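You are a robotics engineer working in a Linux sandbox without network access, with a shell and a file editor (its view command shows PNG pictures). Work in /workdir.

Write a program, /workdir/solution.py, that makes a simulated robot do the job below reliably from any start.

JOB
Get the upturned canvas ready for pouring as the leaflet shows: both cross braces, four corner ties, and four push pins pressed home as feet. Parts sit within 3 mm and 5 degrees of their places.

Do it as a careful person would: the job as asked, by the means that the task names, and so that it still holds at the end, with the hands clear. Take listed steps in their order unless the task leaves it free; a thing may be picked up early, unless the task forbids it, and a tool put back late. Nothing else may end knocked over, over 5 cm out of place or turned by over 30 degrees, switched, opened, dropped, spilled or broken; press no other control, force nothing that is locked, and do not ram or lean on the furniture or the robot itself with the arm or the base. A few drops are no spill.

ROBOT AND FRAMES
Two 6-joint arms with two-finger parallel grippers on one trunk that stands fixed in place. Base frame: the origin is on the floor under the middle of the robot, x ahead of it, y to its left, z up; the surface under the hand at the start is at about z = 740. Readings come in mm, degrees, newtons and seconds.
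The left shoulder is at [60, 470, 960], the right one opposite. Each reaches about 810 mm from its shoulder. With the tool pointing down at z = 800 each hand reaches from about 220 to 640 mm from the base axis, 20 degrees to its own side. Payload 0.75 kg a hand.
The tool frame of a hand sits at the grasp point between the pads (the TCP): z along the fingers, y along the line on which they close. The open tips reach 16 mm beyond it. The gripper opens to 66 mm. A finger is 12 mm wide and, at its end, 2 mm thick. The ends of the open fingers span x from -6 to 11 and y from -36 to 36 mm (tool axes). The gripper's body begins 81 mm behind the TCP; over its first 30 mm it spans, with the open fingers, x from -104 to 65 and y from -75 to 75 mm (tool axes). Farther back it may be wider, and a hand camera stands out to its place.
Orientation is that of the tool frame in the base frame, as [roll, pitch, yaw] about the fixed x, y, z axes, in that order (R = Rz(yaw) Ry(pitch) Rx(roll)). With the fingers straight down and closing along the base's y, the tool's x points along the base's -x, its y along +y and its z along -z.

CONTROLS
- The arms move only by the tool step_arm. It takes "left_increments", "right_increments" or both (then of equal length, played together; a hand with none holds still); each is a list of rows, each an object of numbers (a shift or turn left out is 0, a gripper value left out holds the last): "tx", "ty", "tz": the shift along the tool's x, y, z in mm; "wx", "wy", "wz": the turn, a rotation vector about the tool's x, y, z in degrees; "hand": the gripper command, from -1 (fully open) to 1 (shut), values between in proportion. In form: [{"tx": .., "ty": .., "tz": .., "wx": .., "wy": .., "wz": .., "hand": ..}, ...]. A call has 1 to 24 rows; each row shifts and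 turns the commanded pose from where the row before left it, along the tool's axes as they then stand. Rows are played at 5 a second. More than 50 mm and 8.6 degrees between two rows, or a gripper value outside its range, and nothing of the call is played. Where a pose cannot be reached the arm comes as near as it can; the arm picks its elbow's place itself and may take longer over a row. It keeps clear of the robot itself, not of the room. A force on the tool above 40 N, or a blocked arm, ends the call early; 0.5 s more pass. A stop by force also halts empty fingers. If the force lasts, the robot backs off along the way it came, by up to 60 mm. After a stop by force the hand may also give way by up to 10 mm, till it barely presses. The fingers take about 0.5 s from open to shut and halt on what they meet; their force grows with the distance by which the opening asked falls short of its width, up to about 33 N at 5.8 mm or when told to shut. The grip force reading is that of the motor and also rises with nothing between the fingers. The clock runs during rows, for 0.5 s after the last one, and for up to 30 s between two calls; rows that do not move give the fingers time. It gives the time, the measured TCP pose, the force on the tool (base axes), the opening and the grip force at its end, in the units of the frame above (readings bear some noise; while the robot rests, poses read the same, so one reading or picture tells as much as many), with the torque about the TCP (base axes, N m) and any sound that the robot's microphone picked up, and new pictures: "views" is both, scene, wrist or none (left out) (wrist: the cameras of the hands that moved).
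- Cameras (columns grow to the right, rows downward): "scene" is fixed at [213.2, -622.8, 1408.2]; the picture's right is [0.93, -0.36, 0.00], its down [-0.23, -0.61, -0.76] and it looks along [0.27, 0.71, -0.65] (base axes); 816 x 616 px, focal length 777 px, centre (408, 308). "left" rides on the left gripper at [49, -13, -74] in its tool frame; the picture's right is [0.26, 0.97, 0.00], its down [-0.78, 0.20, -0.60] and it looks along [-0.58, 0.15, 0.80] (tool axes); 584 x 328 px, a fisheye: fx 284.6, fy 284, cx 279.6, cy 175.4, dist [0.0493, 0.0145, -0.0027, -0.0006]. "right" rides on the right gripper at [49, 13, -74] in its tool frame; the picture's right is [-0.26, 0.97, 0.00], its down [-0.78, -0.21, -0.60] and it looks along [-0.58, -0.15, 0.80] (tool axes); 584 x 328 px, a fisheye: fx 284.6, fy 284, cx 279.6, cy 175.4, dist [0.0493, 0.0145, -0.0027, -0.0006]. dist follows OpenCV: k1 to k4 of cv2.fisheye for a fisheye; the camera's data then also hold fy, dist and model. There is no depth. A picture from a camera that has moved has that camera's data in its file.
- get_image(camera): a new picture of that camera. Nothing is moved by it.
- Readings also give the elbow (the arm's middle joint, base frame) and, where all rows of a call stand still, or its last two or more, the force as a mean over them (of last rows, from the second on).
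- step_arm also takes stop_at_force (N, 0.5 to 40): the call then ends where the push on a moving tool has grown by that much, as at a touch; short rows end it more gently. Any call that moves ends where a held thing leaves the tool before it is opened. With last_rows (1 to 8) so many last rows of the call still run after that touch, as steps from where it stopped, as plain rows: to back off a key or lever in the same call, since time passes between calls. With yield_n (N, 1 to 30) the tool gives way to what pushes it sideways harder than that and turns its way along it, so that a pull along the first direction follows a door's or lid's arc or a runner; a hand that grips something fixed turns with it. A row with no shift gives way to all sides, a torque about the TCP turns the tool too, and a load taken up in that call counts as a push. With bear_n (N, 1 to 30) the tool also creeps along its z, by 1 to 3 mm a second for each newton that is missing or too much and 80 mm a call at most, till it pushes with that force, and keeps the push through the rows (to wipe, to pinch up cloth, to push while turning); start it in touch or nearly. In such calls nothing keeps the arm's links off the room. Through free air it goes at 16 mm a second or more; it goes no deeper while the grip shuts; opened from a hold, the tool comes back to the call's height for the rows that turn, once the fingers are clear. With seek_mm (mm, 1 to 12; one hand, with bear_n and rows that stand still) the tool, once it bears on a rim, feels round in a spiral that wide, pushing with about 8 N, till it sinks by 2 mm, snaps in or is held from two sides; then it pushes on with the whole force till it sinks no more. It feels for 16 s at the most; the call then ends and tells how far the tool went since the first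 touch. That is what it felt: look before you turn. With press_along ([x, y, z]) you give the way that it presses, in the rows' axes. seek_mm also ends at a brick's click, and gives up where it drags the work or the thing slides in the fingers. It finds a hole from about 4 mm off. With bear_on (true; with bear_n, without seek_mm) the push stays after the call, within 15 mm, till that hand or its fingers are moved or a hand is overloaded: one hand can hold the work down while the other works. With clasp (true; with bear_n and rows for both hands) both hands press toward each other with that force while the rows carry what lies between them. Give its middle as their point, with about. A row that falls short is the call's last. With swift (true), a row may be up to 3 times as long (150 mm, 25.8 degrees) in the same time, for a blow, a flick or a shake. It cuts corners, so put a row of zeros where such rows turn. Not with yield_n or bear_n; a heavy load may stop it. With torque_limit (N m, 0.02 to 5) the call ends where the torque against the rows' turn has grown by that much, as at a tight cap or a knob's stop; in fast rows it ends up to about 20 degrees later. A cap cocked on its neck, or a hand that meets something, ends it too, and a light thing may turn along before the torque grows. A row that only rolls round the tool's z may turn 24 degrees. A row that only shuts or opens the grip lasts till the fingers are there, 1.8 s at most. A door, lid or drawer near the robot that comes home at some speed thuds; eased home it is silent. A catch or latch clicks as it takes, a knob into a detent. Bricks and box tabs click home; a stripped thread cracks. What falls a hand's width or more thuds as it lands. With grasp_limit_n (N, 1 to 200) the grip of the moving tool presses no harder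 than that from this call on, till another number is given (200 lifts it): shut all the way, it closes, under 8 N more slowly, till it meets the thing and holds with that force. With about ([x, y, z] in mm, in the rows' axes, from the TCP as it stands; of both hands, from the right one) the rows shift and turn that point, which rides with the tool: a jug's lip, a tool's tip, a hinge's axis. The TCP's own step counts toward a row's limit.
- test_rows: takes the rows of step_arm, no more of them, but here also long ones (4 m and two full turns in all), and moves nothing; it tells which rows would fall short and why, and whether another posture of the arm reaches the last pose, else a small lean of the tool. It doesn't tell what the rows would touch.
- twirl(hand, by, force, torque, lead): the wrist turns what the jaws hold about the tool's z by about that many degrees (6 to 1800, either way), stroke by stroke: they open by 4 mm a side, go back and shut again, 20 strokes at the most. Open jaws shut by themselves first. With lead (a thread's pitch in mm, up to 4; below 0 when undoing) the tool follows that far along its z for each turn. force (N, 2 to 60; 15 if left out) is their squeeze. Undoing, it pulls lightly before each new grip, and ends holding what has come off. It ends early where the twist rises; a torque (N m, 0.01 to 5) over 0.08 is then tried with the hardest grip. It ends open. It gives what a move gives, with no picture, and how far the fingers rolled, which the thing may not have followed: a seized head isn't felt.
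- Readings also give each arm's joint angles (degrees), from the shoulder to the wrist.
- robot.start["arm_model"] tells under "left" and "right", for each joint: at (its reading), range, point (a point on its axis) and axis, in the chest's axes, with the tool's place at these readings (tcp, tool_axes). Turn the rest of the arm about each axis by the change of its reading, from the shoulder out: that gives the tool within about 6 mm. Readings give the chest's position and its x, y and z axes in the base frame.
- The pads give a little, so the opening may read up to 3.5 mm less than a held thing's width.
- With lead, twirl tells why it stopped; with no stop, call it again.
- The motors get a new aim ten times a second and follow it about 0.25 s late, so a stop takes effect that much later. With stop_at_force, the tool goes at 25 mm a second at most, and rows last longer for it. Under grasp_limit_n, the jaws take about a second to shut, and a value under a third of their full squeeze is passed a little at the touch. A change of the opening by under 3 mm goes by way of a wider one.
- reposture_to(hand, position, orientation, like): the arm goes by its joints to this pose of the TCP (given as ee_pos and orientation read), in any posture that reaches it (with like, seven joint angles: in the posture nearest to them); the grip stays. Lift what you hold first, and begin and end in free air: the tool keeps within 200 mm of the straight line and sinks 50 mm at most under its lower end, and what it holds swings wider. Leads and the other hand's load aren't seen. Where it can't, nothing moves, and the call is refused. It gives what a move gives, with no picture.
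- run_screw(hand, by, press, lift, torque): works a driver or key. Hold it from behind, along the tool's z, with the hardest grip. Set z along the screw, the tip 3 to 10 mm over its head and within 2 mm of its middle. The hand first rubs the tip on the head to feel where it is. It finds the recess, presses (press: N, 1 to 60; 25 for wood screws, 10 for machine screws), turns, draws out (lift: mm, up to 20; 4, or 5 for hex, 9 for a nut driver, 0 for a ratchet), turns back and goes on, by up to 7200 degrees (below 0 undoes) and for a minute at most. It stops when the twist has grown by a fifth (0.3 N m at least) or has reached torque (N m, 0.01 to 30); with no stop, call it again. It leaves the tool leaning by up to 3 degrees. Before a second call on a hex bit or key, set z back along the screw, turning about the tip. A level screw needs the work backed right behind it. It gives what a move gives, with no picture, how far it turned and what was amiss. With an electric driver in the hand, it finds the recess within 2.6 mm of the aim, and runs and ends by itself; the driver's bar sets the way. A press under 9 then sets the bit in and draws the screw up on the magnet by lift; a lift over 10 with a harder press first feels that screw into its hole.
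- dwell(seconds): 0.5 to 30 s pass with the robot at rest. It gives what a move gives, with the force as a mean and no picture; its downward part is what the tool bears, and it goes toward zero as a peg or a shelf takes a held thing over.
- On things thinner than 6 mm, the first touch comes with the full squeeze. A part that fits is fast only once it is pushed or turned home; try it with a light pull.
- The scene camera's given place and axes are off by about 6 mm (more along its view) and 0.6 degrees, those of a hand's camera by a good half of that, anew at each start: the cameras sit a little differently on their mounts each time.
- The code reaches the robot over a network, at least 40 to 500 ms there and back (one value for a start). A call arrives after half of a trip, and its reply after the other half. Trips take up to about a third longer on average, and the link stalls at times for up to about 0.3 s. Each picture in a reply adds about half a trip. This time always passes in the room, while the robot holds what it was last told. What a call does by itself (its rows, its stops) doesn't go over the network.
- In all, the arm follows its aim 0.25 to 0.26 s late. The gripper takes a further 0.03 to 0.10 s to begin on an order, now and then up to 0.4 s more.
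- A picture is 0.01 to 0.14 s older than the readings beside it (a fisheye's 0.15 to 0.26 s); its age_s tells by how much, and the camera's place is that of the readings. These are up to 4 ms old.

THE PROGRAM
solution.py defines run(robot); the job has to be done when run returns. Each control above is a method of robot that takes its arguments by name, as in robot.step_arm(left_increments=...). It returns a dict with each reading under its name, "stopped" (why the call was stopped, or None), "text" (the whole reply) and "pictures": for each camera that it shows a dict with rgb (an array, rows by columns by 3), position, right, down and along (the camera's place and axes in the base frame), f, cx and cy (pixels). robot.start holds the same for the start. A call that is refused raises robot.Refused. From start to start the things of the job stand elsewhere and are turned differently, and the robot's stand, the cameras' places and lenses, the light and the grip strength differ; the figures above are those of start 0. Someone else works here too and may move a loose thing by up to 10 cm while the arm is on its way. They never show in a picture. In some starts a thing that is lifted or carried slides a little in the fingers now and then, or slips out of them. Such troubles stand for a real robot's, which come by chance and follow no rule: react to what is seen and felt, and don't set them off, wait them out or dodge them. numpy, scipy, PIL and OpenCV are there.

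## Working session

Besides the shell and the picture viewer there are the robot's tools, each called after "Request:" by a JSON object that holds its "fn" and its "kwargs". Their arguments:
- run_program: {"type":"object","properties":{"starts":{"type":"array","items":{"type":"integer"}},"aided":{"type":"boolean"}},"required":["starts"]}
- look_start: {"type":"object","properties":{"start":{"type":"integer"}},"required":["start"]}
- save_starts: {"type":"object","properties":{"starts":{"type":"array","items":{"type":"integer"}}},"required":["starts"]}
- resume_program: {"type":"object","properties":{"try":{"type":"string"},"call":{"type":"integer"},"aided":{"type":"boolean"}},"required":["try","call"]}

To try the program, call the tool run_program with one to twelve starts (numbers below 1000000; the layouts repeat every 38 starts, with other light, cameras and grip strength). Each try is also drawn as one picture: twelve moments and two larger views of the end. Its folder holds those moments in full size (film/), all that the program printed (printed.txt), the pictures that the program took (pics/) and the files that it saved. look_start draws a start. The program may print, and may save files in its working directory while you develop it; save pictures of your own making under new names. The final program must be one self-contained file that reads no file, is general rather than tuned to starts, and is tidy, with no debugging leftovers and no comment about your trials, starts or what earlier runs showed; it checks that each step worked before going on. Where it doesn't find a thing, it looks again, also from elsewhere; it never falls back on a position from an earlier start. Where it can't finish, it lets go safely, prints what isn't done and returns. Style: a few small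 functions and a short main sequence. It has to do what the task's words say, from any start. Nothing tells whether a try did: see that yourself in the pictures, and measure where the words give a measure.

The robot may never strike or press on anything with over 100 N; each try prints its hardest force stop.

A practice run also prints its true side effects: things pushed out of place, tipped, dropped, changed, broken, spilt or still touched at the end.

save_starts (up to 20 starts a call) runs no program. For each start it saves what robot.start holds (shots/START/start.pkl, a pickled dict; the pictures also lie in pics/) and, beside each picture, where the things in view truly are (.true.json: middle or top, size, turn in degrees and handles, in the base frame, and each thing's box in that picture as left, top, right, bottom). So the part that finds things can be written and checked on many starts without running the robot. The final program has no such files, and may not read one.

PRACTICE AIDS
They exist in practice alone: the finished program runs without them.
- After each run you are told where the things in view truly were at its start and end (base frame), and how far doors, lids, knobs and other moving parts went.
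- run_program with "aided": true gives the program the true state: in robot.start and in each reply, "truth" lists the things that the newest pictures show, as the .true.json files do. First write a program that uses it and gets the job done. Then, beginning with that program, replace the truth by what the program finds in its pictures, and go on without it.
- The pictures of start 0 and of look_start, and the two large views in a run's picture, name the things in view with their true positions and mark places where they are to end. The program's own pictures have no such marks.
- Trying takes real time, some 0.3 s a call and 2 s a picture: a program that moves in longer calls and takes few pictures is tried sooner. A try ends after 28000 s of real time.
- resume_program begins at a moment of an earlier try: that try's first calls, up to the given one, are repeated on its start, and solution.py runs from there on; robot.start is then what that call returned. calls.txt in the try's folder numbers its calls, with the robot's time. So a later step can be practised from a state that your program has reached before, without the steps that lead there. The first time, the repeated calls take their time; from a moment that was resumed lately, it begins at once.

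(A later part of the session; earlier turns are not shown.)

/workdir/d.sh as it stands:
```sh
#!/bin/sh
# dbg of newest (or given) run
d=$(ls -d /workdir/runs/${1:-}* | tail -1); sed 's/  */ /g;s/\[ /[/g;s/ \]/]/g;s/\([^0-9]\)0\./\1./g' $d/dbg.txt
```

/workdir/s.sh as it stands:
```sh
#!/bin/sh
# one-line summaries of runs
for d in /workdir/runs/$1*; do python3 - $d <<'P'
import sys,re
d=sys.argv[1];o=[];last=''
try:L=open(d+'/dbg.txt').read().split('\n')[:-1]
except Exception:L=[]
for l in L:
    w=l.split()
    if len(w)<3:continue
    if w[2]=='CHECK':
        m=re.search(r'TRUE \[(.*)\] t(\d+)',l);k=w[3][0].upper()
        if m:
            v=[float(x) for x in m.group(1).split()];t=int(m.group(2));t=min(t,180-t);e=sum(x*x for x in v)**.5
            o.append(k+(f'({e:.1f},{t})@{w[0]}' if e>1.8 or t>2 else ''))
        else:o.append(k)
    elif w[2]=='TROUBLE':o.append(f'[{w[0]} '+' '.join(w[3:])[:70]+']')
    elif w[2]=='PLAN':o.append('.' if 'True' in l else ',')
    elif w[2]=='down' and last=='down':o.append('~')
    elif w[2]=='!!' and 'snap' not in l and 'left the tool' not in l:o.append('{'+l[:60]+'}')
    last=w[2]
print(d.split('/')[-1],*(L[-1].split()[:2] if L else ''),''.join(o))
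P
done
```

Request:
{"fn": "run_program", "kwargs": {"starts": [6,7,22,31,33,9,11,12,14,15,17,19], "aided": true}}

```text
start 6: the program ran to its end; ended at 1580 s after 780 calls; force stops 0; side effects: none; picture: runs/025_start6/film.png
truly, at the start (base frame, mm): upturned canvas middle [408.0, 0.0, 759.0], turned 88.0 degrees; cross brace middle [435.0, 148.0, 751.0], turned -180.0 degrees; cross brace middle [435.0, 196.0, 751.0], turned -180.0 degrees; corner tie middle [303.0, -196.0, 750.0], turned -113.0 degrees; corner tie middle [409.0, -196.0, 750.0], turned -92.0 degrees; corner tie middle [461.0, -196.0, 750.0], turned -89.0 degrees; corner tie middle [513.0, -196.0, 750.0], turned -94.0 degrees; red push pin middle [674.0, 277.0, 749.0], turned -56.0 degrees; red push pin middle [581.0, 79.0, 749.0], turned 170.0 degrees; red push pin middle [560.0, 291.0, 749.0], turned -117.0 degrees; red push pin middle [588.0, 329.0, 749.0], turned -109.0 degrees; prep board middle [435.0, 2.0, 748.0], turned -90.0 degrees; purple t-shirt middle [400.0, -397.0, 761.0], its own corners (two of the hem, then the upper outer ends) [[357.0, -405.0, 745.0], [342.0, -378.0, 742.0], [386.0, -442.0, 741.0], [342.0, -323.0, 741.0]], the middle of its top edge [438.0, -408.0, 746.0], 27% lying open; leaflet middle [699.0, -26.0, 873.0], turned -90.0 degrees
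truly, at the end (base frame, mm): upturned canvas middle [408.0, 2.0, 759.0], turned 88.0 degrees; cross brace middle [407.0, 2.0, 760.0], turned 88.0 degrees; cross brace middle [407.0, 2.0, 760.0], turned 178.0 degrees; corner tie middle [475.0, 66.0, 769.0], turned -47.0 degrees; corner tie middle [339.0, -61.0, 769.0], turned -47.0 degrees; corner tie middle [471.0, -66.0, 769.0], turned -137.0 degrees; corner tie middle [344.0, 71.0, 769.0], turned -137.0 degrees; red push pin middle [313.0, -87.0, 775.0], turned -23.0 degrees; red push pin middle [503.0, 91.0, 775.0], turned -62.0 degrees; red push pin middle [319.0, 97.0, 775.0], turned -17.0 degrees; red push pin middle [496.0, -93.0, 775.0], turned 172.0 degrees; purple t-shirt middle [400.0, -397.0, 761.0], its own corners (two of the hem, then the upper outer ends) [[357.0, -405.0, 745.0], [342.0, -378.0, 742.0], [386.0, -442.0, 741.0], [342.0, -323.0, 741.0]], the middle of its top edge [438.0, -408.0, 746.0], 27% lying open; yellow t-shirt middle [411.0, 380.0, 763.0], its own corners (two of the hem, then the upper outer ends) [[321.0, 389.0, 742.0], [370.0, 311.0, 755.0], [437.0, 279.0, 751.0], [410.0, 487.0, 741.0]], the middle of its top edge [503.0, 316.0, 754.0], 24% lying open; teal paint jar middle [350.0, -600.0, 772.0], turned -100.0 degrees; gold paint jar middle [335.0, -685.0, 772.0], turned -83.0 degrees; pink paint jar middle [425.0, -665.0, 772.0], turned -87.0 degrees
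Both braces, four ties and four pins are in place.

start 7: the program ran to its end; ended at 1215 s after 671 calls; force stops 0; side effects: none; picture: runs/025_start7/film.png
truly, at the start (base frame, mm): upturned canvas middle [435.0, 2.0, 759.0], turned -90.0 degrees; cross brace middle [435.0, 148.0, 751.0], turned -180.0 degrees; cross brace middle [435.0, 196.0, 751.0], turned -180.0 degrees; corner tie middle [357.0, -196.0, 750.0], turned -87.0 degrees; corner tie middle [409.0, -196.0, 750.0], turned -92.0 degrees; corner tie middle [495.0, -177.0, 750.0], turned 82.0 degrees; corner tie middle [297.0, -181.0, 750.0], turned -82.0 degrees; red push pin middle [274.0, 132.0, 749.0], turned 143.0 degrees; red push pin middle [559.0, 330.0, 749.0], turned 3.0 degrees; red push pin middle [623.0, 216.0, 750.0], turned 169.0 degrees; red push pin middle [580.0, 184.0, 749.0], turned -98.0 degrees; prep board middle [435.0, 2.0, 748.0], turned -90.0 degrees; yellow t-shirt middle [412.0, 380.0, 763.0], its own corners (two of the hem, then the upper outer ends) [[321.0, 389.0, 742.0], [370.0, 311.0, 755.0], [437.0, 279.0, 751.0], [410.0, 487.0, 741.0]], the middle of its top edge [503.0, 316.0, 754.0], 24% lying open; purple t-shirt middle [399.0, -397.0, 761.0], its own corners (two of the hem, then the upper outer ends) [[356.0, -405.0, 745.0], [342.0, -378.0, 742.0], [385.0, -442.0, 741.0], [342.0, -324.0, 741.0]], the middle of its top edge [438.0, -408.0, 746.0], 27% lying open
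truly, at the end (base frame, mm): upturned canvas middle [435.0, 2.0, 759.0], turned -90.0 degrees; cross brace middle [435.0, 3.0, 760.0], turned 90.0 degrees; cross brace middle [435.0, 2.0, 760.0], turned 180.0 degrees; corner tie middle [369.0, 69.0, 769.0], turned 45.0 degrees; corner tie middle [501.0, -63.0, 769.0], turned -135.0 degrees; corner tie middle [501.0, 68.0, 769.0], turned -45.0 degrees; corner tie middle [369.0, -64.0, 769.0], turned -45.0 degrees; red push pin middle [527.0, -89.0, 775.0], turned 81.0 degrees; red push pin middle [527.0, 94.0, 775.0], turned -131.0 degrees; red push pin middle [343.0, -90.0, 775.0], turned -166.0 degrees; red push pin middle [343.0, 94.0, 775.0], turned 34.0 degrees; purple t-shirt middle [399.0, -397.0, 761.0], its own corners (two of the hem, then the upper outer ends) [[356.0, -405.0, 745.0], [342.0, -378.0, 742.0], [385.0, -442.0, 741.0], [342.0, -324.0, 741.0]], the middle of its top edge [438.0, -408.0, 746.0], 27% lying open; yellow t-shirt middle [412.0, 380.0, 763.0], its own corners (two of the hem, then the upper outer ends) [[321.0, 389.0, 742.0], [370.0, 311.0, 755.0], [437.0, 279.0, 751.0], [410.0, 487.0, 741.0]], the middle of its top edge [503.0, 316.0, 754.0], 24% lying open; teal paint jar middle [350.0, -600.0, 772.0], turned -100.0 degrees; gold paint jar middle [335.0, -685.0, 772.0], turned -83.0 degrees; pink paint jar middle [425.0, -665.0, 772.0], turned -87.0 degrees
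Both braces, four ties and four pins are in place.

start 22: the program ran to its end; ended at 1809 s after 1065 calls; force stops 0; side effects: none; picture: runs/025_start22/film.png
truly, at the start (base frame, mm): upturned canvas middle [385.0, -48.0, 759.0], turned -90.0 degrees; cross brace middle [385.0, 98.0, 751.0], turned 180.0 degrees; cross brace middle [385.0, 146.0, 751.0], turned 180.0 degrees; corner tie middle [273.0, -229.0, 750.0], turned 129.0 degrees; corner tie middle [359.0, -246.0, 750.0], turned -92.0 degrees; corner tie middle [403.0, -241.0, 750.0], turned 81.0 degrees; corner tie middle [463.0, -246.0, 750.0], turned -94.0 degrees; red push pin middle [533.0, 154.0, 749.0], turned 158.0 degrees; red push pin middle [578.0, 251.0, 749.0], turned 52.0 degrees; red push pin middle [509.0, 260.0, 749.0], turned -99.0 degrees; red push pin middle [501.0, 243.0, 749.0], turned -106.0 degrees; prep board middle [385.0, -48.0, 748.0], turned -90.0 degrees; yellow t-shirt middle [362.0, 330.0, 763.0], its own corners (two of the hem, then the upper outer ends) [[271.0, 339.0, 742.0], [320.0, 261.0, 755.0], [387.0, 229.0, 751.0], [360.0, 437.0, 741.0]], the middle of its top edge [453.0, 266.0, 754.0], 24% lying open; leaflet middle [643.0, -48.0, 873.0], turned -90.0 degrees; purple t-shirt middle [349.0, -447.0, 761.0], its own corners (two of the hem, then the upper outer ends) [[306.0, -455.0, 745.0], [292.0, -428.0, 742.0], [335.0, -492.0, 741.0], [292.0, -374.0, 741.0]], the middle of its top edge [388.0, -458.0, 746.0], 27% lying open
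truly, at the end (base frame, mm): upturned canvas middle [404.0, -31.0, 759.0], turned -94.0 degrees; cross brace middle [405.0, -32.0, 760.0], turned 86.0 degrees; cross brace middle [404.0, -32.0, 760.0], turned 176.0 degrees; corner tie middle [344.0, 39.0, 769.0], turned -139.0 degrees; corner tie middle [334.0, -93.0, 769.0], turned 131.0 degrees; corner tie middle [475.0, 30.0, 769.0], turned -49.0 degrees; corner tie middle [466.0, -102.0, 769.0], turned -139.0 degrees; red push pin middle [306.0, -117.0, 775.0], turned -161.0 degrees; red push pin middle [503.0, 54.0, 776.0], turned -154.0 degrees; red push pin middle [319.0, 67.0, 775.0], turned 177.0 degrees; red push pin middle [489.0, -130.0, 775.0], turned -99.0 degrees; purple t-shirt middle [349.0, -447.0, 761.0], its own corners (two of the hem, then the upper outer ends) [[306.0, -455.0, 745.0], [292.0, -428.0, 742.0], [335.0, -492.0, 741.0], [292.0, -374.0, 741.0]], the middle of its top edge [388.0, -458.0, 746.0], 27% lying open; yellow t-shirt middle [362.0, 330.0, 763.0], its own corners (two of the hem, then the upper outer ends) [[271.0, 339.0, 742.0], [320.0, 261.0, 755.0], [387.0, 229.0, 751.0], [360.0, 437.0, 741.0]], the middle of its top edge [453.0, 266.0, 754.0], 24% lying open; teal paint jar middle [300.0, -650.0, 772.0], turned -100.0 degrees; folded teal t-shirt middle [600.0, -429.0, 770.0], turned -89.0 degrees; pink paint jar middle [375.0, -715.0, 772.0], turned -87.0 degrees
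Both braces, four ties and four pins are in place.

start 31: the program ran to its end; ended at 1911 s after 912 calls; force stops 0; side effects: shirt purple was pushed out of place; picture: runs/025_start31/film.png
truly, at the start (base frame, mm): upturned canvas middle [435.0, 2.0, 759.0], turned -90.0 degrees; cross brace middle [435.0, 148.0, 751.0], turned -180.0 degrees; cross brace middle [435.0, 196.0, 751.0], turned -180.0 degrees; corner tie middle [357.0, -196.0, 750.0], turned -87.0 degrees; corner tie middle [291.0, -109.0, 748.0], turned 88.0 degrees; corner tie middle [438.0, -165.0, 750.0], turned -9.0 degrees; corner tie middle [513.0, -196.0, 750.0], turned -94.0 degrees; red push pin middle [506.0, 248.0, 767.0], turned 153.0 degrees; red push pin middle [606.0, 212.0, 749.0], turned 109.0 degrees; red push pin middle [587.0, 138.0, 749.0], turned -12.0 degrees; red push pin middle [551.0, 241.0, 755.0], turned 21.0 degrees; prep board middle [435.0, 2.0, 748.0], turned -90.0 degrees; yellow t-shirt middle [411.0, 380.0, 763.0], its own corners (two of the hem, then the upper outer ends) [[321.0, 389.0, 742.0], [370.0, 311.0, 755.0], [437.0, 279.0, 751.0], [410.0, 487.0, 741.0]], the middle of its top edge [503.0, 316.0, 754.0], 24% lying open; purple t-shirt middle [400.0, -397.0, 761.0], its own corners (two of the hem, then the upper outer ends) [[357.0, -405.0, 745.0], [342.0, -378.0, 742.0], [386.0, -442.0, 741.0], [342.0, -323.0, 741.0]], the middle of its top edge [438.0, -408.0, 746.0], 27% lying open; leaflet middle [694.0, -6.0, 873.0], turned -90.0 degrees
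truly, at the end (base frame, mm): upturned canvas middle [384.0, -67.0, 759.0], turned -84.0 degrees; cross brace middle [384.0, -66.0, 760.0], turned 96.0 degrees; cross brace middle [384.0, -67.0, 760.0], turned 6.0 degrees; corner tie middle [312.0, -8.0, 769.0], turned 51.0 degrees; corner tie middle [325.0, -139.0, 769.0], turned 141.0 degrees; corner tie middle [443.0, 6.0, 769.0], turned 140.0 degrees; corner tie middle [457.0, -125.0, 769.0], turned -129.0 degrees; red push pin middle [466.0, 34.0, 775.0], turned 81.0 degrees; red push pin middle [283.0, 16.0, 775.0], turned 100.0 degrees; red push pin middle [156.0, 95.0, 55.0], turned 72.0 degrees; red push pin middle [485.0, -149.0, 775.0], turned 109.0 degrees; yellow t-shirt middle [411.0, 380.0, 763.0], its own corners (two of the hem, then the upper outer ends) [[321.0, 389.0, 742.0], [369.0, 311.0, 755.0], [437.0, 280.0, 751.0], [410.0, 487.0, 741.0]], the middle of its top edge [503.0, 316.0, 754.0], 24% lying open; purple t-shirt middle [379.0, -500.0, 761.0], its own corners (two of the hem, then the upper outer ends) [[338.0, -500.0, 745.0], [326.0, -471.0, 742.0], [363.0, -537.0, 741.0], [318.0, -430.0, 741.0]], the middle of its top edge [420.0, -513.0, 746.0], 25% lying open; teal paint jar middle [350.0, -600.0, 772.0], turned -100.0 degrees; gold paint jar middle [335.0, -685.0, 772.0], turned -83.0 degrees; pink paint jar middle [425.0, -665.0, 772.0], turned -87.0 degrees
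Not fitted: pin
What went wrong: the upper brace is no longer where it was seen; stopped in row 24 (left hand): the held thing left the tool; the commanded pose is now the measured one; the canvas is no longer where it was seen; no pin can be reached; a pin is no longer where it was seen

start 33: the program ran to its end; ended at 1124 s after 621 calls; force stops 0; side effects: none; picture: runs/025_start33/film.png
truly, at the start (base frame, mm): upturned canvas middle [435.0, 2.0, 759.0], turned -90.0 degrees; cross brace middle [411.0, 161.0, 751.0], turned 0.0 degrees; cross brace middle [435.0, 196.0, 751.0], turned 180.0 degrees; corner tie middle [357.0, -196.0, 750.0], turned -87.0 degrees; corner tie middle [409.0, -196.0, 750.0], turned -92.0 degrees; corner tie middle [461.0, -196.0, 750.0], turned -89.0 degrees; corner tie middle [531.0, -192.0, 750.0], turned -67.0 degrees; red push pin middle [288.0, 183.0, 749.0], turned 110.0 degrees; red push pin middle [409.0, 246.0, 767.0], turned 90.0 degrees; red push pin middle [324.0, 240.0, 758.0], turned -25.0 degrees; red push pin middle [586.0, 123.0, 753.0], turned -73.0 degrees; prep board middle [435.0, 2.0, 748.0], turned -90.0 degrees; yellow t-shirt middle [412.0, 380.0, 763.0], its own corners (two of the hem, then the upper outer ends) [[321.0, 389.0, 742.0], [370.0, 311.0, 755.0], [437.0, 279.0, 751.0], [410.0, 487.0, 741.0]], the middle of its top edge [503.0, 316.0, 754.0], 24% lying open; leaflet middle [693.0, 2.0, 873.0], turned -90.0 degrees; purple t-shirt middle [399.0, -397.0, 761.0], its own corners (two of the hem, then the upper outer ends) [[356.0, -405.0, 745.0], [342.0, -378.0, 742.0], [385.0, -442.0, 741.0], [342.0, -324.0, 741.0]], the middle of its top edge [438.0, -408.0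, 746.0], 27% lying open
truly, at the end (base frame, mm): upturned canvas middle [436.0, 0.0, 759.0], turned -90.0 degrees; cross brace middle [436.0, 0.0, 760.0], turned -90.0 degrees; cross brace middle [436.0, 0.0, 760.0], turned -180.0 degrees; corner tie middle [370.0, 66.0, 769.0], turned 45.0 degrees; corner tie middle [502.0, 66.0, 769.0], turned -45.0 degrees; corner tie middle [370.0, -66.0, 769.0], turned -45.0 degrees; corner tie middle [502.0, -65.0, 769.0], turned -135.0 degrees; red push pin middle [528.0, -91.0, 775.0], turned 45.0 degrees; red push pin middle [344.0, 92.0, 775.0], turned 133.0 degrees; red push pin middle [344.0, -92.0, 775.0], turned -62.0 degrees; red push pin middle [528.0, 92.0, 775.0], turned -156.0 degrees; yellow t-shirt middle [412.0, 380.0, 763.0], its own corners (two of the hem, then the upper outer ends) [[321.0, 389.0, 742.0], [370.0, 311.0, 755.0], [437.0, 279.0, 751.0], [410.0, 487.0, 741.0]], the middle of its top edge [503.0, 316.0, 754.0], 24% lying open; purple t-shirt middle [399.0, -397.0, 761.0], its own corners (two of the hem, then the upper outer ends) [[356.0, -405.0, 745.0], [342.0, -378.0, 742.0], [385.0, -442.0, 741.0], [342.0, -324.0, 741.0]], the middle of its top edge [438.0, -408.0, 746.0], 27% lying open; teal paint jar middle [350.0, -600.0, 772.0], turned -100.0 degrees; gold paint jar middle [335.0, -685.0, 772.0], turned -83.0 degrees; pink paint jar middle [425.0, -665.0, 772.0], turned -87.0 degrees
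Both braces, four ties and four pins are in place.

start 9: the program ran to its end; ended at 1258 s after 694 calls; force stops 0; side effects: none; picture: runs/025_start9/film.png
truly, at the start (base frame, mm): upturned canvas middle [435.0, 2.0, 759.0], turned -90.0 degrees; cross brace middle [435.0, 148.0, 751.0], turned 180.0 degrees; cross brace middle [435.0, 196.0, 751.0], turned 180.0 degrees; corner tie middle [357.0, -196.0, 750.0], turned -87.0 degrees; corner tie middle [409.0, -196.0, 750.0], turned -92.0 degrees; corner tie middle [461.0, -196.0, 750.0], turned -89.0 degrees; corner tie middle [535.0, -174.0, 750.0], turned 88.0 degrees; red push pin middle [278.0, 47.0, 749.0], turned 23.0 degrees; red push pin middle [274.0, 236.0, 749.0], turned 119.0 degrees; red push pin middle [634.0, 251.0, 749.0], turned -57.0 degrees; red push pin middle [669.0, 274.0, 749.0], turned -103.0 degrees; prep board middle [435.0, 2.0, 748.0], turned -90.0 degrees; yellow t-shirt middle [412.0, 380.0, 763.0], its own corners (two of the hem, then the upper outer ends) [[321.0, 389.0, 742.0], [370.0, 311.0, 755.0], [437.0, 279.0, 751.0], [410.0, 487.0, 741.0]], the middle of its top edge [503.0, 316.0, 754.0], 24% lying open; purple t-shirt middle [399.0, -397.0, 761.0], its own corners (two of the hem, then the upper outer ends) [[356.0, -405.0, 745.0], [342.0, -378.0, 742.0], [385.0, -442.0, 741.0], [342.0, -324.0, 741.0]], the middle of its top edge [438.0, -408.0, 746.0], 27% lying open; leaflet middle [696.0, -30.0, 873.0], turned -89.0 degrees
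truly, at the end (base frame, mm): upturned canvas middle [434.0, 2.0, 759.0], turned -90.0 degrees; cross brace middle [434.0, 2.0, 760.0], turned 90.0 degrees; cross brace middle [434.0, 2.0, 760.0], turned -180.0 degrees; corner tie middle [368.0, -64.0, 769.0], turned -45.0 degrees; corner tie middle [500.0, -63.0, 769.0], turned -134.0 degrees; corner tie middle [367.0, 68.0, 769.0], turned 45.0 degrees; corner tie middle [499.0, 68.0, 769.0], turned -45.0 degrees; red push pin middle [526.0, -89.0, 775.0], turned 66.0 degrees; red push pin middle [342.0, -90.0, 775.0], turned -30.0 degrees; red push pin middle [341.0, 94.0, 775.0], turned -131.0 degrees; purple t-shirt middle [399.0, -397.0, 761.0], its own corners (two of the hem, then the upper outer ends) [[356.0, -405.0, 745.0], [342.0, -378.0, 742.0], [385.0, -442.0, 741.0], [342.0, -324.0, 741.0]], the middle of its top edge [438.0, -408.0, 746.0], 27% lying open; yellow t-shirt middle [412.0, 380.0, 763.0], its own corners (two of the hem, then the upper outer ends) [[321.0, 389.0, 742.0], [370.0, 311.0, 755.0], [437.0, 279.0, 751.0], [410.0, 487.0, 741.0]], the middle of its top edge [503.0, 316.0, 754.0], 24% lying open; teal paint jar middle [350.0, -600.0, 772.0], turned -100.0 degrees; gold paint jar middle [335.0, -685.0, 772.0], turned -83.0 degrees; pink paint jar middle [425.0, -665.0, 772.0], turned -87.0 degrees; shipping label middle [570.0, -620.0, 815.0], turned -90.0 degrees
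Both braces, four ties and four pins are in place.

start 11: the program ran to its end; ended at 1516 s after 740 calls; force stops 0; side effects: none; picture: runs/025_start11/film.png
truly, at the start (base frame, mm): upturned canvas middle [435.0, 2.0, 759.0], turned -90.0 degrees; cross brace middle [435.0, 148.0, 751.0], turned -180.0 degrees; cross brace middle [435.0, 196.0, 751.0], turned -180.0 degrees; corner tie middle [375.0, -174.0, 750.0], turned -117.0 degrees; corner tie middle [429.0, -210.0, 750.0], turned 89.0 degrees; corner tie middle [523.0, -201.0, 750.0], turned -15.0 degrees; corner tie middle [309.0, -170.0, 750.0], turned 85.0 degrees; red push pin middle [547.0, 217.0, 755.0], turned 115.0 degrees; red push pin middle [288.0, 155.0, 749.0], turned 104.0 degrees; red push pin middle [616.0, 253.0, 749.0], turned 108.0 degrees; red push pin middle [373.0, 248.0, 767.0], turned 117.0 degrees; prep board middle [435.0, 2.0, 748.0], turned -90.0 degrees; yellow t-shirt middle [412.0, 380.0, 763.0], its own corners (two of the hem, then the upper outer ends) [[321.0, 389.0, 742.0], [370.0, 311.0, 755.0], [437.0, 279.0, 751.0], [410.0, 487.0, 741.0]], the middle of its top edge [503.0, 316.0, 754.0], 24% lying open; leaflet middle [693.0, 2.0, 873.0], turned -90.0 degrees; purple t-shirt middle [399.0, -397.0, 761.0], its own corners (two of the hem, then the upper outer ends) [[356.0, -405.0, 745.0], [342.0, -378.0, 742.0], [385.0, -442.0, 741.0], [342.0, -324.0, 741.0]], the middle of its top edge [438.0, -408.0, 746.0], 27% lying open
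truly, at the end (base frame, mm): upturned canvas middle [467.0, 37.0, 760.0], turned -86.0 degrees; cross brace middle [467.0, 37.0, 761.0], turned 94.0 degrees; cross brace middle [467.0, 37.0, 761.0], turned 4.0 degrees; corner tie middle [538.0, -23.0, 770.0], turned 50.0 degrees; corner tie middle [396.0, 97.0, 771.0], turned 49.0 degrees; corner tie middle [407.0, -34.0, 770.0], turned -41.0 degrees; corner tie middle [527.0, 108.0, 771.0], turned 140.0 degrees; red push pin middle [552.0, 136.0, 777.0], turned 112.0 degrees; red push pin middle [382.0, -62.0, 776.0], turned 89.0 degrees; red push pin middle [566.0, -47.0, 776.0], turned 53.0 degrees; red push pin middle [368.0, 122.0, 777.0], turned 175.0 degrees; purple t-shirt middle [399.0, -397.0, 761.0], its own corners (two of the hem, then the upper outer ends) [[356.0, -405.0, 745.0], [342.0, -378.0, 742.0], [385.0, -442.0, 741.0], [342.0, -324.0, 741.0]], the middle of its top edge [438.0, -408.0, 746.0], 27% lying open; yellow t-shirt middle [412.0, 380.0, 762.0], its own corners (two of the hem, then the upper outer ends) [[321.0, 389.0, 742.0], [369.0, 311.0, 755.0], [443.0, 281.0, 740.0], [410.0, 487.0, 741.0]], the middle of its top edge [503.0, 316.0, 754.0], 24% lying open; teal paint jar middle [350.0, -600.0, 772.0], turned -100.0 degrees; gold paint jar middle [335.0, -685.0, 772.0], turned -83.0 degrees; pink paint jar middle [425.0, -665.0, 772.0], turned -87.0 degrees
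Both braces, four ties and four pins are in place.

start 12: the program ran to its end; ended at 2621 s after 1400 calls; force stops 2, the hardest at 56 N; side effects: shirt pile was pushed out of place; shirt purple was pushed out of place; picture: runs/025_start12/film.png
truly, at the start (base frame, mm): upturned canvas middle [385.0, -48.0, 759.0], turned -90.0 degrees; cross brace middle [385.0, 98.0, 751.0], turned 180.0 degrees; cross brace middle [385.0, 146.0, 751.0], turned 180.0 degrees; corner tie middle [273.0, -203.0, 750.0], turned -26.0 degrees; corner tie middle [359.0, -246.0, 750.0], turned -92.0 degrees; corner tie middle [411.0, -246.0, 750.0], turned -89.0 degrees; corner tie middle [463.0, -246.0, 750.0], turned -94.0 degrees; red push pin middle [263.0, 228.0, 749.0], turned -170.0 degrees; red push pin middle [527.0, 239.0, 749.0], turned -36.0 degrees; red push pin middle [347.0, 198.0, 767.0], turned 107.0 degrees; red push pin middle [557.0, 246.0, 749.0], turned 140.0 degrees; prep board middle [385.0, -48.0, 748.0], turned -90.0 degrees; yellow t-shirt middle [362.0, 330.0, 763.0], its own corners (two of the hem, then the upper outer ends) [[271.0, 339.0, 742.0], [320.0, 261.0, 755.0], [387.0, 229.0, 751.0], [360.0, 437.0, 741.0]], the middle of its top edge [453.0, 266.0, 754.0], 24% lying open; leaflet middle [646.0, -33.0, 873.0], turned -92.0 degrees; purple t-shirt middle [349.0, -447.0, 761.0], its own corners (two of the hem, then the upper outer ends) [[306.0, -455.0, 745.0], [292.0, -428.0, 742.0], [335.0, -492.0, 741.0], [292.0, -374.0, 741.0]], the middle of its top edge [388.0, -458.0, 746.0], 27% lying open
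truly, at the end (base frame, mm): upturned canvas middle [421.0, -150.0, 759.0], turned -90.0 degrees; cross brace middle [421.0, -151.0, 760.0], turned 90.0 degrees; cross brace middle [421.0, -151.0, 760.0], turned 0.0 degrees; corner tie middle [355.0, -216.0, 769.0], turned -45.0 degrees; corner tie middle [487.0, -85.0, 769.0], turned -45.0 degrees; corner tie middle [486.0, -217.0, 769.0], turned -135.0 degrees; corner tie middle [362.0, -90.0, 769.0], turned 59.0 degrees; red push pin middle [513.0, -243.0, 775.0], turned 154.0 degrees; red push pin middle [513.0, -59.0, 775.0], turned -101.0 degrees; red push pin middle [400.0, 129.0, 759.0], turned -120.0 degrees; red push pin middle [499.0, 261.0, 749.0], turned -23.0 degrees; yellow t-shirt middle [362.0, 330.0, 763.0], its own corners (two of the hem, then the upper outer ends) [[271.0, 339.0, 742.0], [320.0, 261.0, 755.0], [388.0, 231.0, 741.0], [360.0, 437.0, 741.0]], the middle of its top edge [453.0, 265.0, 754.0], 24% lying open; purple t-shirt middle [364.0, -511.0, 761.0], its own corners (two of the hem, then the upper outer ends) [[324.0, -491.0, 745.0], [325.0, -460.0, 742.0], [333.0, -536.0, 741.0], [336.0, -441.0, 748.0]], the middle of its top edge [396.0, -534.0, 746.0], 24% lying open; teal paint jar middle [300.0, -650.0, 772.0], turned -100.0 degrees; prep board middle [421.0, -147.0, 748.0], turned -90.0 degrees; pink paint jar middle [375.0, -715.0, 772.0], turned -87.0 degrees
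Not fitted: pin, pin
What went wrong: stopped in row 12 (left hand): the held thing left the tool; the commanded pose is now the measured one; the canvas is no longer where it was seen; stopped in row 15 (left hand): the held thing left the tool; the commanded pose is now the measured one; stopped in row 7 (left hand): the force on the tool passed its limit at 56 N (the readings are from after the stop); the commanded pose is now the measured one; stopped in row 14 (left hand): the force on the tool passed its limit at 47 N (the readings are from after the stop); the commanded pose is now the measured one; a pin is no longer where it was seen; the pin is no longer where it was seen; the fingers missed the pin

start 14: the program ran to its end; ended at 1567 s after 947 calls; force stops 0; side effects: none; picture: runs/025_start14/film.png
truly, at the start (base frame, mm): upturned canvas middle [435.0, 2.0, 759.0], turned -90.0 degrees; cross brace middle [435.0, 148.0, 751.0], turned -180.0 degrees; cross brace middle [435.0, 196.0, 751.0], turned -180.0 degrees; corner tie middle [339.0, -208.0, 750.0], turned 76.0 degrees; corner tie middle [409.0, -196.0, 750.0], turned -92.0 degrees; corner tie middle [461.0, -196.0, 750.0], turned -89.0 degrees; corner tie middle [513.0, -196.0, 750.0], turned -94.0 degrees; red push pin middle [597.0, 251.0, 749.0], turned 91.0 degrees; red push pin middle [544.0, 172.0, 755.0], turned 98.0 degrees; red push pin middle [546.0, 252.0, 758.0], turned 165.0 degrees; red push pin middle [277.0, 266.0, 749.0], turned 58.0 degrees; prep board middle [435.0, 2.0, 748.0], turned -90.0 degrees; yellow t-shirt middle [412.0, 380.0, 763.0], its own corners (two of the hem, then the upper outer ends) [[321.0, 389.0, 742.0], [370.0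, 311.0, 755.0], [437.0, 279.0, 751.0], [410.0, 487.0, 741.0]], the middle of its top edge [503.0, 316.0, 754.0], 24% lying open; leaflet middle [693.0, 2.0, 873.0], turned -90.0 degrees; purple t-shirt middle [399.0, -397.0, 761.0], its own corners (two of the hem, then the upper outer ends) [[356.0, -405.0, 745.0], [342.0, -378.0, 742.0], [385.0, -442.0, 741.0], [342.0, -324.0, 741.0]], the middle of its top edge [438.0, -408.0, 746.0], 27% lying open
truly, at the end (base frame, mm): upturned canvas middle [461.0, 19.0, 759.0], turned -90.0 degrees; cross brace middle [461.0, 18.0, 760.0], turned -90.0 degrees; cross brace middle [461.0, 19.0, 760.0], turned -1.0 degrees; corner tie middle [395.0, -47.0, 769.0], turned -46.0 degrees; corner tie middle [396.0, 85.0, 769.0], turned 44.0 degrees; corner tie middle [527.0, -48.0, 769.0], turned -135.0 degrees; corner tie middle [527.0, 84.0, 769.0], turned -46.0 degrees; red push pin middle [553.0, -74.0, 775.0], turned 47.0 degrees; red push pin middle [554.0, 110.0, 775.0], turned -102.0 degrees; red push pin middle [369.0, -73.0, 775.0], turned -42.0 degrees; red push pin middle [370.0, 111.0, 775.0], turned -141.0 degrees; purple t-shirt middle [399.0, -397.0, 761.0], its own corners (two of the hem, then the upper outer ends) [[356.0, -405.0, 745.0], [342.0, -378.0, 742.0], [385.0, -442.0, 741.0], [342.0, -324.0, 741.0]], the middle of its top edge [438.0, -408.0, 746.0], 27% lying open; yellow t-shirt middle [412.0, 380.0, 763.0], its own corners (two of the hem, then the upper outer ends) [[321.0, 389.0, 742.0], [370.0, 311.0, 755.0], [437.0, 279.0, 751.0], [410.0, 487.0, 741.0]], the middle of its top edge [503.0, 316.0, 754.0], 24% lying open; teal paint jar middle [350.0, -600.0, 772.0], turned -100.0 degrees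; gold paint jar middle [335.0, -685.0, 772.0], turned -83.0 degrees; pink paint jar middle [425.0, -665.0, 772.0], turned -87.0 degrees
Both braces, four ties and four pins are in place.

start 15: the program ran to its end; ended at 1691 s after 965 calls; force stops 0; side effects: none; picture: runs/025_start15/film.png
truly, at the start (base frame, mm): upturned canvas middle [400.0, 9.0, 759.0], turned 180.0 degrees; cross brace middle [435.0, 148.0, 751.0], turned -180.0 degrees; cross brace middle [434.0, 196.0, 751.0], turned -180.0 degrees; corner tie middle [357.0, -196.0, 750.0], turned -87.0 degrees; corner tie middle [409.0, -196.0, 750.0], turned -92.0 degrees; corner tie middle [461.0, -196.0, 750.0], turned -89.0 degrees; corner tie middle [313.0, -183.0, 750.0], turned 80.0 degrees; red push pin middle [527.0, 289.0, 749.0], turned -54.0 degrees; red push pin middle [559.0, 225.0, 755.0], turned -121.0 degrees; red push pin middle [275.0, 279.0, 749.0], turned 128.0 degrees; purple t-shirt middle [400.0, -397.0, 761.0], its own corners (two of the hem, then the upper outer ends) [[357.0, -405.0, 745.0], [342.0, -378.0, 742.0], [386.0, -442.0, 741.0], [342.0, -323.0, 741.0]], the middle of its top edge [438.0, -408.0, 746.0], 27% lying open; prep board middle [435.0, 2.0, 748.0], turned -90.0 degrees; leaflet middle [693.0, 2.0, 873.0], turned -90.0 degrees; folded teal t-shirt middle [650.0, -379.0, 770.0], turned -89.0 degrees; folded teal t-shirt middle [656.0, -373.0, 750.0], turned -91.0 degrees; yellow t-shirt middle [411.0, 380.0, 763.0], its own corners (two of the hem, then the upper outer ends) [[321.0, 389.0, 742.0], [370.0, 311.0, 755.0], [437.0, 279.0, 751.0], [410.0, 487.0, 741.0]], the middle of its top edge [503.0, 316.0, 754.0], 24%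 lying open
truly, at the end (base frame, mm): upturned canvas middle [400.0, 9.0, 759.0], turned 179.0 degrees; cross brace middle [400.0, 9.0, 760.0], turned 89.0 degrees; cross brace middle [400.0, 9.0, 760.0], turned 179.0 degrees; corner tie middle [335.0, 76.0, 769.0], turned 44.0 degrees; corner tie middle [465.0, -57.0, 769.0], turned -136.0 degrees; corner tie middle [333.0, -56.0, 769.0], turned 135.0 degrees; corner tie middle [466.0, 75.0, 769.0], turned 134.0 degrees; red push pin middle [307.0, -82.0, 775.0], turned -121.0 degrees; red push pin middle [308.0, 102.0, 775.0], turned -13.0 degrees; red push pin middle [492.0, 101.0, 775.0], turned -137.0 degrees; yellow t-shirt middle [411.0, 380.0, 763.0], its own corners (two of the hem, then the upper outer ends) [[321.0, 389.0, 742.0], [369.0, 311.0, 755.0], [437.0, 280.0, 751.0], [410.0, 487.0, 741.0]], the middle of its top edge [503.0, 316.0, 754.0], 24% lying open; purple t-shirt middle [400.0, -397.0, 761.0], its own corners (two of the hem, then the upper outer ends) [[357.0, -405.0, 745.0], [342.0, -378.0, 742.0], [386.0, -442.0, 741.0], [342.0, -323.0, 741.0]], the middle of its top edge [438.0, -408.0, 746.0], 27% lying open; teal paint jar middle [350.0, -600.0, 772.0], turned -100.0 degrees; gold paint jar middle [335.0, -685.0, 772.0], turned -83.0 degrees; pink paint jar middle [425.0, -665.0, 772.0], turned -87.0 degrees; shipping label middle [570.0, -620.0, 815.0], turned -90.0 degrees
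Both braces, four ties and four pins are in place.

start 17: the program ran to its end; ended at 1366 s after 825 calls; force stops 0; side effects: none; picture: runs/025_start17/film.png
truly, at the start (base frame, mm): upturned canvas middle [485.0, -48.0, 759.0], turned -90.0 degrees; cross brace middle [485.0, 98.0, 751.0], turned 180.0 degrees; cross brace middle [485.0, 146.0, 751.0], turned 180.0 degrees; corner tie middle [378.0, -239.0, 750.0], turned -139.0 degrees; corner tie middle [459.0, -246.0, 750.0], turned -92.0 degrees; corner tie middle [511.0, -246.0, 750.0], turned -89.0 degrees; corner tie middle [563.0, -246.0, 750.0], turned -94.0 degrees; red push pin middle [321.0, -66.0, 749.0], turned 145.0 degrees; red push pin middle [459.0, 196.0, 767.0], turned 90.0 degrees; red push pin middle [612.0, 141.0, 755.0], turned -13.0 degrees; red push pin middle [595.0, 235.0, 749.0], turned -110.0 degrees; prep board middle [485.0, -48.0, 748.0], turned -90.0 degrees; yellow t-shirt middle [462.0, 330.0, 763.0], its own corners (two of the hem, then the upper outer ends) [[371.0, 339.0, 742.0], [420.0, 261.0, 755.0], [487.0, 229.0, 751.0], [460.0, 437.0, 741.0]], the middle of its top edge [553.0, 266.0, 754.0], 24% lying open; leaflet middle [742.0, 25.0, 873.0], turned -91.0 degrees
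truly, at the end (base frame, mm): upturned canvas middle [489.0, -47.0, 759.0], turned -90.0 degrees; cross brace middle [489.0, -47.0, 760.0], turned 90.0 degrees; cross brace middle [489.0, -47.0, 760.0], turned -180.0 degrees; corner tie middle [554.0, 19.0, 769.0], turned -45.0 degrees; corner tie middle [555.0, -112.0, 769.0], turned -135.0 degrees; corner tie middle [423.0, -113.0, 769.0], turned -44.0 degrees; corner tie middle [423.0, 19.0, 769.0], turned -135.0 degrees; red push pin middle [581.0, -138.0, 775.0], turned 49.0 degrees; red push pin middle [580.0, 46.0, 775.0], turned -8.0 degrees; red push pin middle [396.0, 45.0, 775.0], turned -137.0 degrees; red push pin middle [397.0, -139.0, 775.0], turned -19.0 degrees; purple t-shirt middle [449.0, -447.0, 761.0], its own corners (two of the hem, then the upper outer ends) [[406.0, -455.0, 745.0], [392.0, -428.0, 742.0], [435.0, -492.0, 741.0], [392.0, -374.0, 741.0]], the middle of its top edge [488.0, -458.0, 746.0], 27% lying open; yellow t-shirt middle [462.0, 330.0, 763.0], its own corners (two of the hem, then the upper outer ends) [[371.0, 339.0, 742.0], [420.0, 261.0, 755.0], [487.0, 229.0, 751.0], [460.0, 437.0, 741.0]], the middle of its top edge [553.0, 266.0, 754.0], 24% lying open; teal paint jar middle [400.0, -650.0, 772.0], turned -100.0 degrees; gold paint jar middle [385.0, -735.0, 772.0], turned -83.0 degrees; pink paint jar middle [475.0, -715.0, 772.0], turned -87.0 degrees
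Both braces, four ties and four pins are in place.

start 19: the program ran to its end; ended at 1686 s after 978 calls; force stops 0; side effects: none; picture: runs/025_start19/film.png
truly, at the start (base frame, mm): upturned canvas middle [448.0, 13.0, 759.0], turned 1.0 degrees; cross brace middle [435.0, 148.0, 751.0], turned -180.0 degrees; cross brace middle [435.0, 196.0, 751.0], turned -180.0 degrees; corner tie middle [335.0, -189.0, 750.0], turned 111.0 degrees; corner tie middle [409.0, -196.0, 750.0], turned -92.0 degrees; corner tie middle [461.0, -196.0, 750.0], turned -89.0 degrees; corner tie middle [522.0, -184.0, 750.0], turned -73.0 degrees; red push pin middle [318.0, 10.0, 755.0], turned 90.0 degrees; red push pin middle [552.0, 278.0, 749.0], turned -170.0 degrees; red push pin middle [485.0, 244.0, 767.0], turned -107.0 degrees; red push pin middle [283.0, 303.0, 749.0], turned 110.0 degrees; prep board middle [435.0, 2.0, 748.0], turned -90.0 degrees; yellow t-shirt middle [411.0, 380.0, 763.0], its own corners (two of the hem, then the upper outer ends) [[321.0, 389.0, 742.0], [370.0, 311.0, 755.0], [437.0, 279.0, 751.0], [410.0, 487.0, 741.0]], the middle of its top edge [503.0, 316.0, 754.0], 24% lying open
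truly, at the end (base frame, mm): upturned canvas middle [448.0, 24.0, 759.0], turned 1.0 degrees; cross brace middle [448.0, 23.0, 760.0], turned 92.0 degrees; cross brace middle [448.0, 23.0, 760.0], turned -179.0 degrees; corner tie middle [384.0, -45.0, 769.0], turned -43.0 degrees; corner tie middle [515.0, -41.0, 769.0], turned 47.0 degrees; corner tie middle [511.0, 91.0, 769.0], turned 136.0 degrees; corner tie middle [380.0, 87.0, 769.0], turned -134.0 degrees; red push pin middle [400.0, -336.0, 749.0], turned 88.0 degrees; red push pin middle [566.0, 293.0, 749.0], turned 180.0 degrees; red push pin middle [499.0, 295.0, 749.0], turned 179.0 degrees; red push pin middle [283.0, 303.0, 749.0], turned 110.0 degrees; purple t-shirt middle [393.0, -423.0, 761.0], its own corners (two of the hem, then the upper outer ends) [[352.0, -426.0, 745.0], [337.0, -399.0, 742.0], [382.0, -462.0, 741.0], [327.0, -361.0, 752.0]], the middle of its top edge [434.0, -430.0, 747.0], 25% lying open; yellow t-shirt middle [411.0, 380.0, 763.0], its own corners (two of the hem, then the upper outer ends) [[321.0, 389.0, 742.0], [369.0, 311.0, 755.0], [439.0, 285.0, 743.0], [410.0, 487.0, 741.0]], the middle of its top edge [504.0, 317.0, 753.0], 24% lying open; teal paint jar middle [350.0, -600.0, 772.0], turned -100.0 degrees; gold paint jar middle [335.0, -685.0, 772.0], turned -83.0 degrees; pink paint jar middle [425.0, -665.0, 772.0], turned -87.0 degrees
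Not fitted: pin, pin, pin, pin
What went wrong: the tie is no longer where it was seen; the canvas is no longer where it was seen; a pin is no longer where it was seen; the pin sits badly in the fingers; the pin did not find its hole
```

```bash
cd /workdir && cp -r src old/src_025 && ./s.sh 025
```

```text
025_start11 739 1511s .L.U.T.T.T.T..[353 the canvas is no longer where it was seen],,.P,,.P..P(2.6,1)@578,,.[668 the pin could not be lined up]..P
025_start12 1399 2617s .L..U,.T.T.T.T..[322 stopped in row 12 (left hand): the held thing left the tool; the comma]....................[697 the canvas is no longer where it was seen]..[761 the canvas is no longer where it was seen]....[839 stopped in row 15 (left hand): the held thing left the tool; the comma]......{956 1634s !! ['stopped in row 7 (left hand): the force on th}[969 stopped in row 7 (left hand): the force on the tool passed its limit a]..{1083 1871s !! ['stopped in row 14 (left hand): the force on }[1083 stopped in row 14 (left hand): the force on the tool passed its limit ],,.P,[1189 a pin is no longer where it was seen],[1219 a pin is no longer where it was seen],,.[1272 the pin is no longer where it was seen].,.P,,[1396 the fingers missed the pin]
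025_start14 946 1562s [36 the canvas was not seen well enough][91 no lower brace can be reached].[127 the fingers missed the lower brace]..L..U,.T.T.T.T,,...P,,,.[611 the pin could not be lined up]..P..,,.[817 the pin could not be lined up]..P..P
025_start15 964 1687s .L.U,.T.[216 the tie is no longer where it was seen].T.T.T,,.P,,[460 stopped in row 12 (left hand): the held thing left the tool; the comma],,.P,,,.[657 the pin could not be lined up],,.P,.,,...[883 stopped in row 19 (left hand): the held thing left the tool; the comma]..P
025_start17 824 1362s ..L.U,.T.T.T.T..[414 the pin sits badly in the fingers]..P,,,[530 the fingers missed the pin],,...P,,..P,,.P
025_start19 977 1682s ..L..U,[156 the tie is no longer where it was seen],.T.T.T.T..[435 the canvas is no longer where it was seen]..[503 the canvas is no longer where it was seen]....[607 the canvas is no longer where it was seen]..[672 the canvas is no longer where it was seen]..[739 the canvas is no longer where it was seen]..[804 the canvas is no longer where it was seen],[837 a pin is no longer where it was seen]..[890 the pin sits badly in the fingers]..[974 the pin did not find its hole]
025_start22 1064 1804s .[73 stopped in row 9 (left hand): the held thing left the tool; the comman]...L.U,.T.T.T.T,,.[447 the pin could not be lined up]..P(3.3,5)@541[541 the pin is not in its place],...[640 the canvas is no longer where it was seen]..[703 the canvas is no longer where it was seen],[734 a pin is no longer where it was seen],,.P,,.P,,.P,,.P
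025_start31 911 1898s .L.[99 the upper brace is no longer where it was seen]..U,.T.T.T.T,,..[417 stopped in row 24 (left hand): the held thing left the tool; the comma]..[487 the canvas is no longer where it was seen]..[551 the canvas is no longer where it was seen]..P,,.P[707 no pin can be reached],,..P,[810 a pin is no longer where it was seen][834 no pin can be reached],[863 a pin is no longer where it was seen][887 no pin can be reached][911 no pin can be reached]
025_start33 620 1118s .L.U,.T..T.T.T,,...P,,.P..P..P
025_start6 779 1576s .L.U,.T.[204 the tie is no longer where it was seen].T.T.T,,.P,,.[497 the pin could not be lined up]..,,.P,,.P,,.P
025_start7 670 1209s .L.[102 the upper brace is no longer where it was seen].U,.T..T.T.T..P,,.P,,,.P,,.P(3.3,4)@644P
025_start9 693 1253s .L.U,.T(9.0,0)@207[207 the tie is not in its place].T.T.T.T,,.P,,.P,,.P,,.P
```

View /workdir/runs/025_start12/film.png

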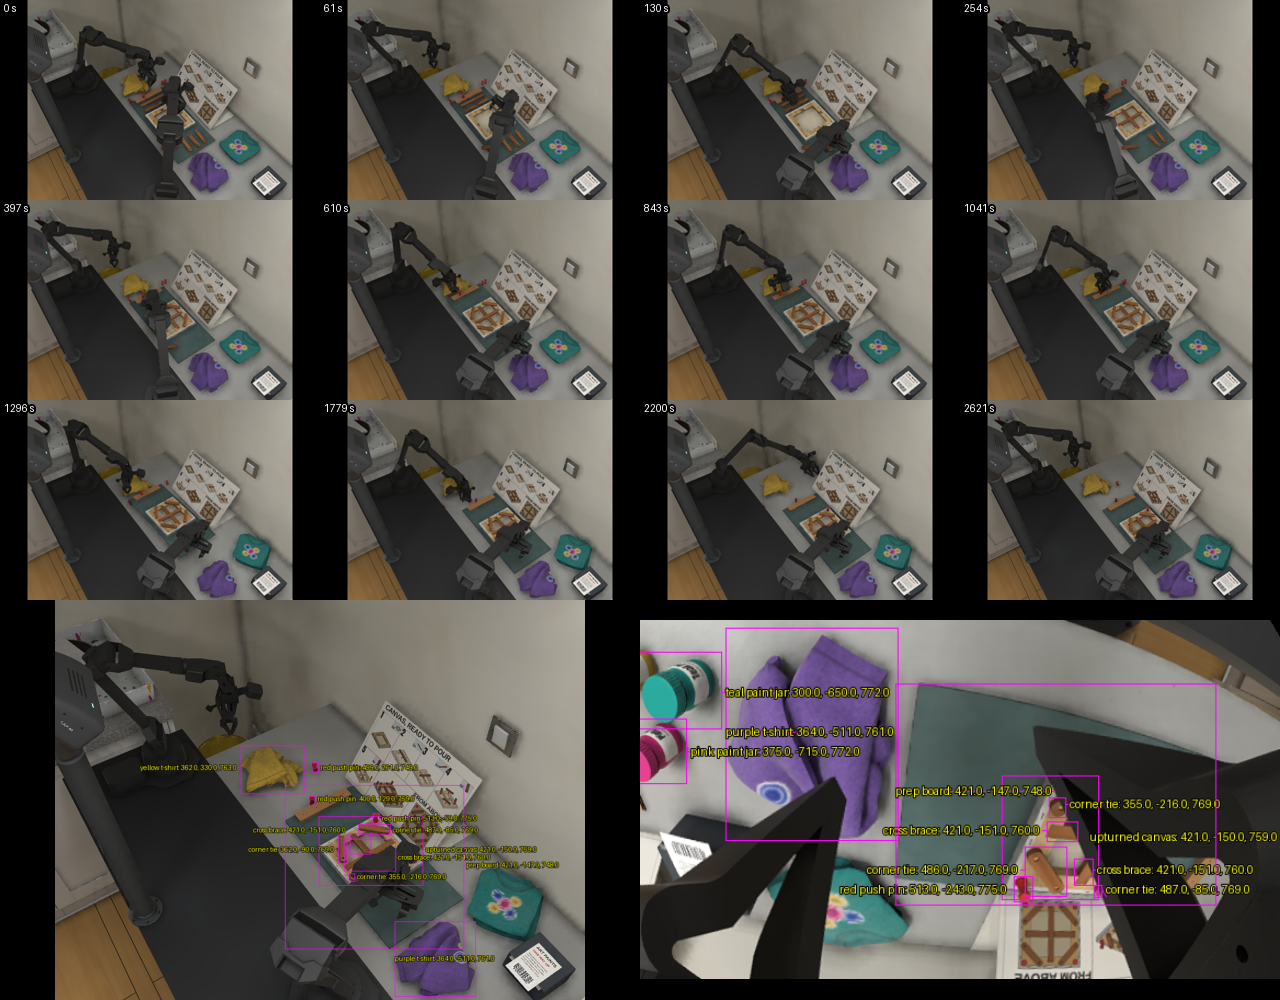

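```bash
cd /workdir && ./d.sh 025_start12 | awk '$1>=300 && $1<=440' | grep -v -E "calshot| red | bar | lap |cross" | cut -c1-190 | head -80
```

```text
301 452s canvas 331 .92 [-.35 .38 .15 .12 -.21 .32]
301 452s CHECK tie 267 .83 [.56 .35 -. -.97 .13 -.1] TRUE [-1. -. .5] t0
301 452s PLAN pin left True 1.24 [348.15 199.25 771.38] [477.84 46.73 779.53] 49.67 49.93
301 452s viewpoints left 25.83
308 472s pin [344.93 199.13 770.15] [. . 1.] [.99 .62] 158 [1.48 .95]
308 472s PLAN pin left True 1.37 [344.93 199.13 770.15] [477.84 46.73 779.53] 49.8 49.93
310 478s sight pin 64 1.0 [.44 -.53 .33 -.26 .66 -.73]
313 481s sight pin 66 1.0 [-.25 .1 -.28 .04 -.15 -.1]
318 485s at [.5 .01 -.67 -.21] [-1.1 2.5 1.2]
319 487s shut 12.3 18
321 489s held 12.1 54 .75 [-.04 .49 -.47 .72 .06 -.]
321 489s firm 12.1 50.11
321 489s stand [. .] 15.35 15.35
322 492s !! ['stopped in row 12 (left hand): the held thing left the tool; the commanded pose is now the measured one']
322 492s TROUBLE stopped in row 12 (left hand): the held thing left the tool; the commanded pose is now the measured one
349 537s board .74 [380. -22.] 1.0
349 537s leaflet .67 [552.18 -31. 740.]
349 537s pin [332.62 219.02 788.57] [-.04 -.03 1.] [.94 .85] 266 [1.42 1.31]
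349 537s pin [529.68 244.43 749.] [.59 .8 -.09] [.77 .73] 290 [1.27 1.16]
349 537s pin [554.6 245.11 748.79] [.63 .78 .02] [.88 .86] 347 [1.37 1.38]
349 537s pin [545.57 251.46 751.24] [1. .03 .04] [.57 .61] 334 [.89 .92]
349 537s PLAN pin left True 1.34 [332.62 219.02 788.57] [470. 68.49 778.5] 1.17 4.0
349 537s viewpoints left 21.13
354 558s pin [332.43 218.98 788.88] [-.04 -.03 1.] [1. .66] 138 [1.5 1.]
354 558s PLAN pin left True 1.34 [332.43 218.98 788.88] [470. 68.49 778.5] 1.05 4.0
357 570s sight pin 68 1.0 [.55 .08 -.91 -.35 .63 -3.65]
359 572s sight pin 66 1.0 [-.16 -.03 .46 .19 -.5 .07]
366 579s at [-.4 -.43 .01 -.11] [-.1 .8 .9]
367 580s shut 12.1 18
369 582s held 12.1 57 .75 [.42 .22 -3.48 .58 1.99 -.]
369 582s firm 12.1 2.69
371 584s held 12.1 59 .78 [-.34 -.13 .66 .49 -1.02 .]
383 597s PLAN pin left True 1.34 [332.56 217.44 788.88] [470. 68.49 778.5] 6.95 4.0
383 597s viewpoints left 21.14
388 613s pin [333.76 218.28 788.53] [.05 -.03 1.] [1. .72] 144 [1.5 1.1]
388 613s PLAN pin left True 1.34 [333.76 218.28 788.53] [470. 68.49 778.5] 7.45 4.0
391 624s sight pin 68 1.0 [.54 .15 -.44 -.08 .04 1.5]
393 626s sight pin 68 1.0 [-.09 .33 -.42 .03 .17 .39]
400 632s at [-.43 .63 -.63 .09] [-.6 -1.2 2.1]
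401 634s shut 15.8 18
403 636s held 12.1 62 .86 [-.26 .45 -4.07 .84 -.96 .01]
403 636s firm 12.1 5.76
405 637s held 12.1 61 .82 [.08 .16 -.68 -.05 2.12 -.]
414 647s PLAN pin left True 1.35 [333.38 217.95 788.53] [470. 68.49 778.5] 1.11 4.0
414 647s viewpoints left 21.14
419 662s pin [333.99 218.52 788.64] [.07 -.03 1.] [1. .7] 144 [1.5 1.06]
419 662s PLAN pin left True 1.34 [333.99 218.52 788.64] [470. 68.49 778.5] .18 4.0
421 669s sight pin 66 1.0 [-. -.34 -.03 -.31 .17 .01]
423 671s sight pin 66 1.0 [.31 .37 -.43 .11 .18 4.45]
430 677s at [.4 -.14 -.74 .07] [-.2 . 1.4]
431 678s shut 12.3 18
433 680s held 12.1 62 .84 [-.72 .11 -1.62 .23 -1.71 -.]
433 680s firm 12.1 4.55
435 682s held 12.3 57 .77 [-.24 -.25 .15 -1.08 -.93 .]
```

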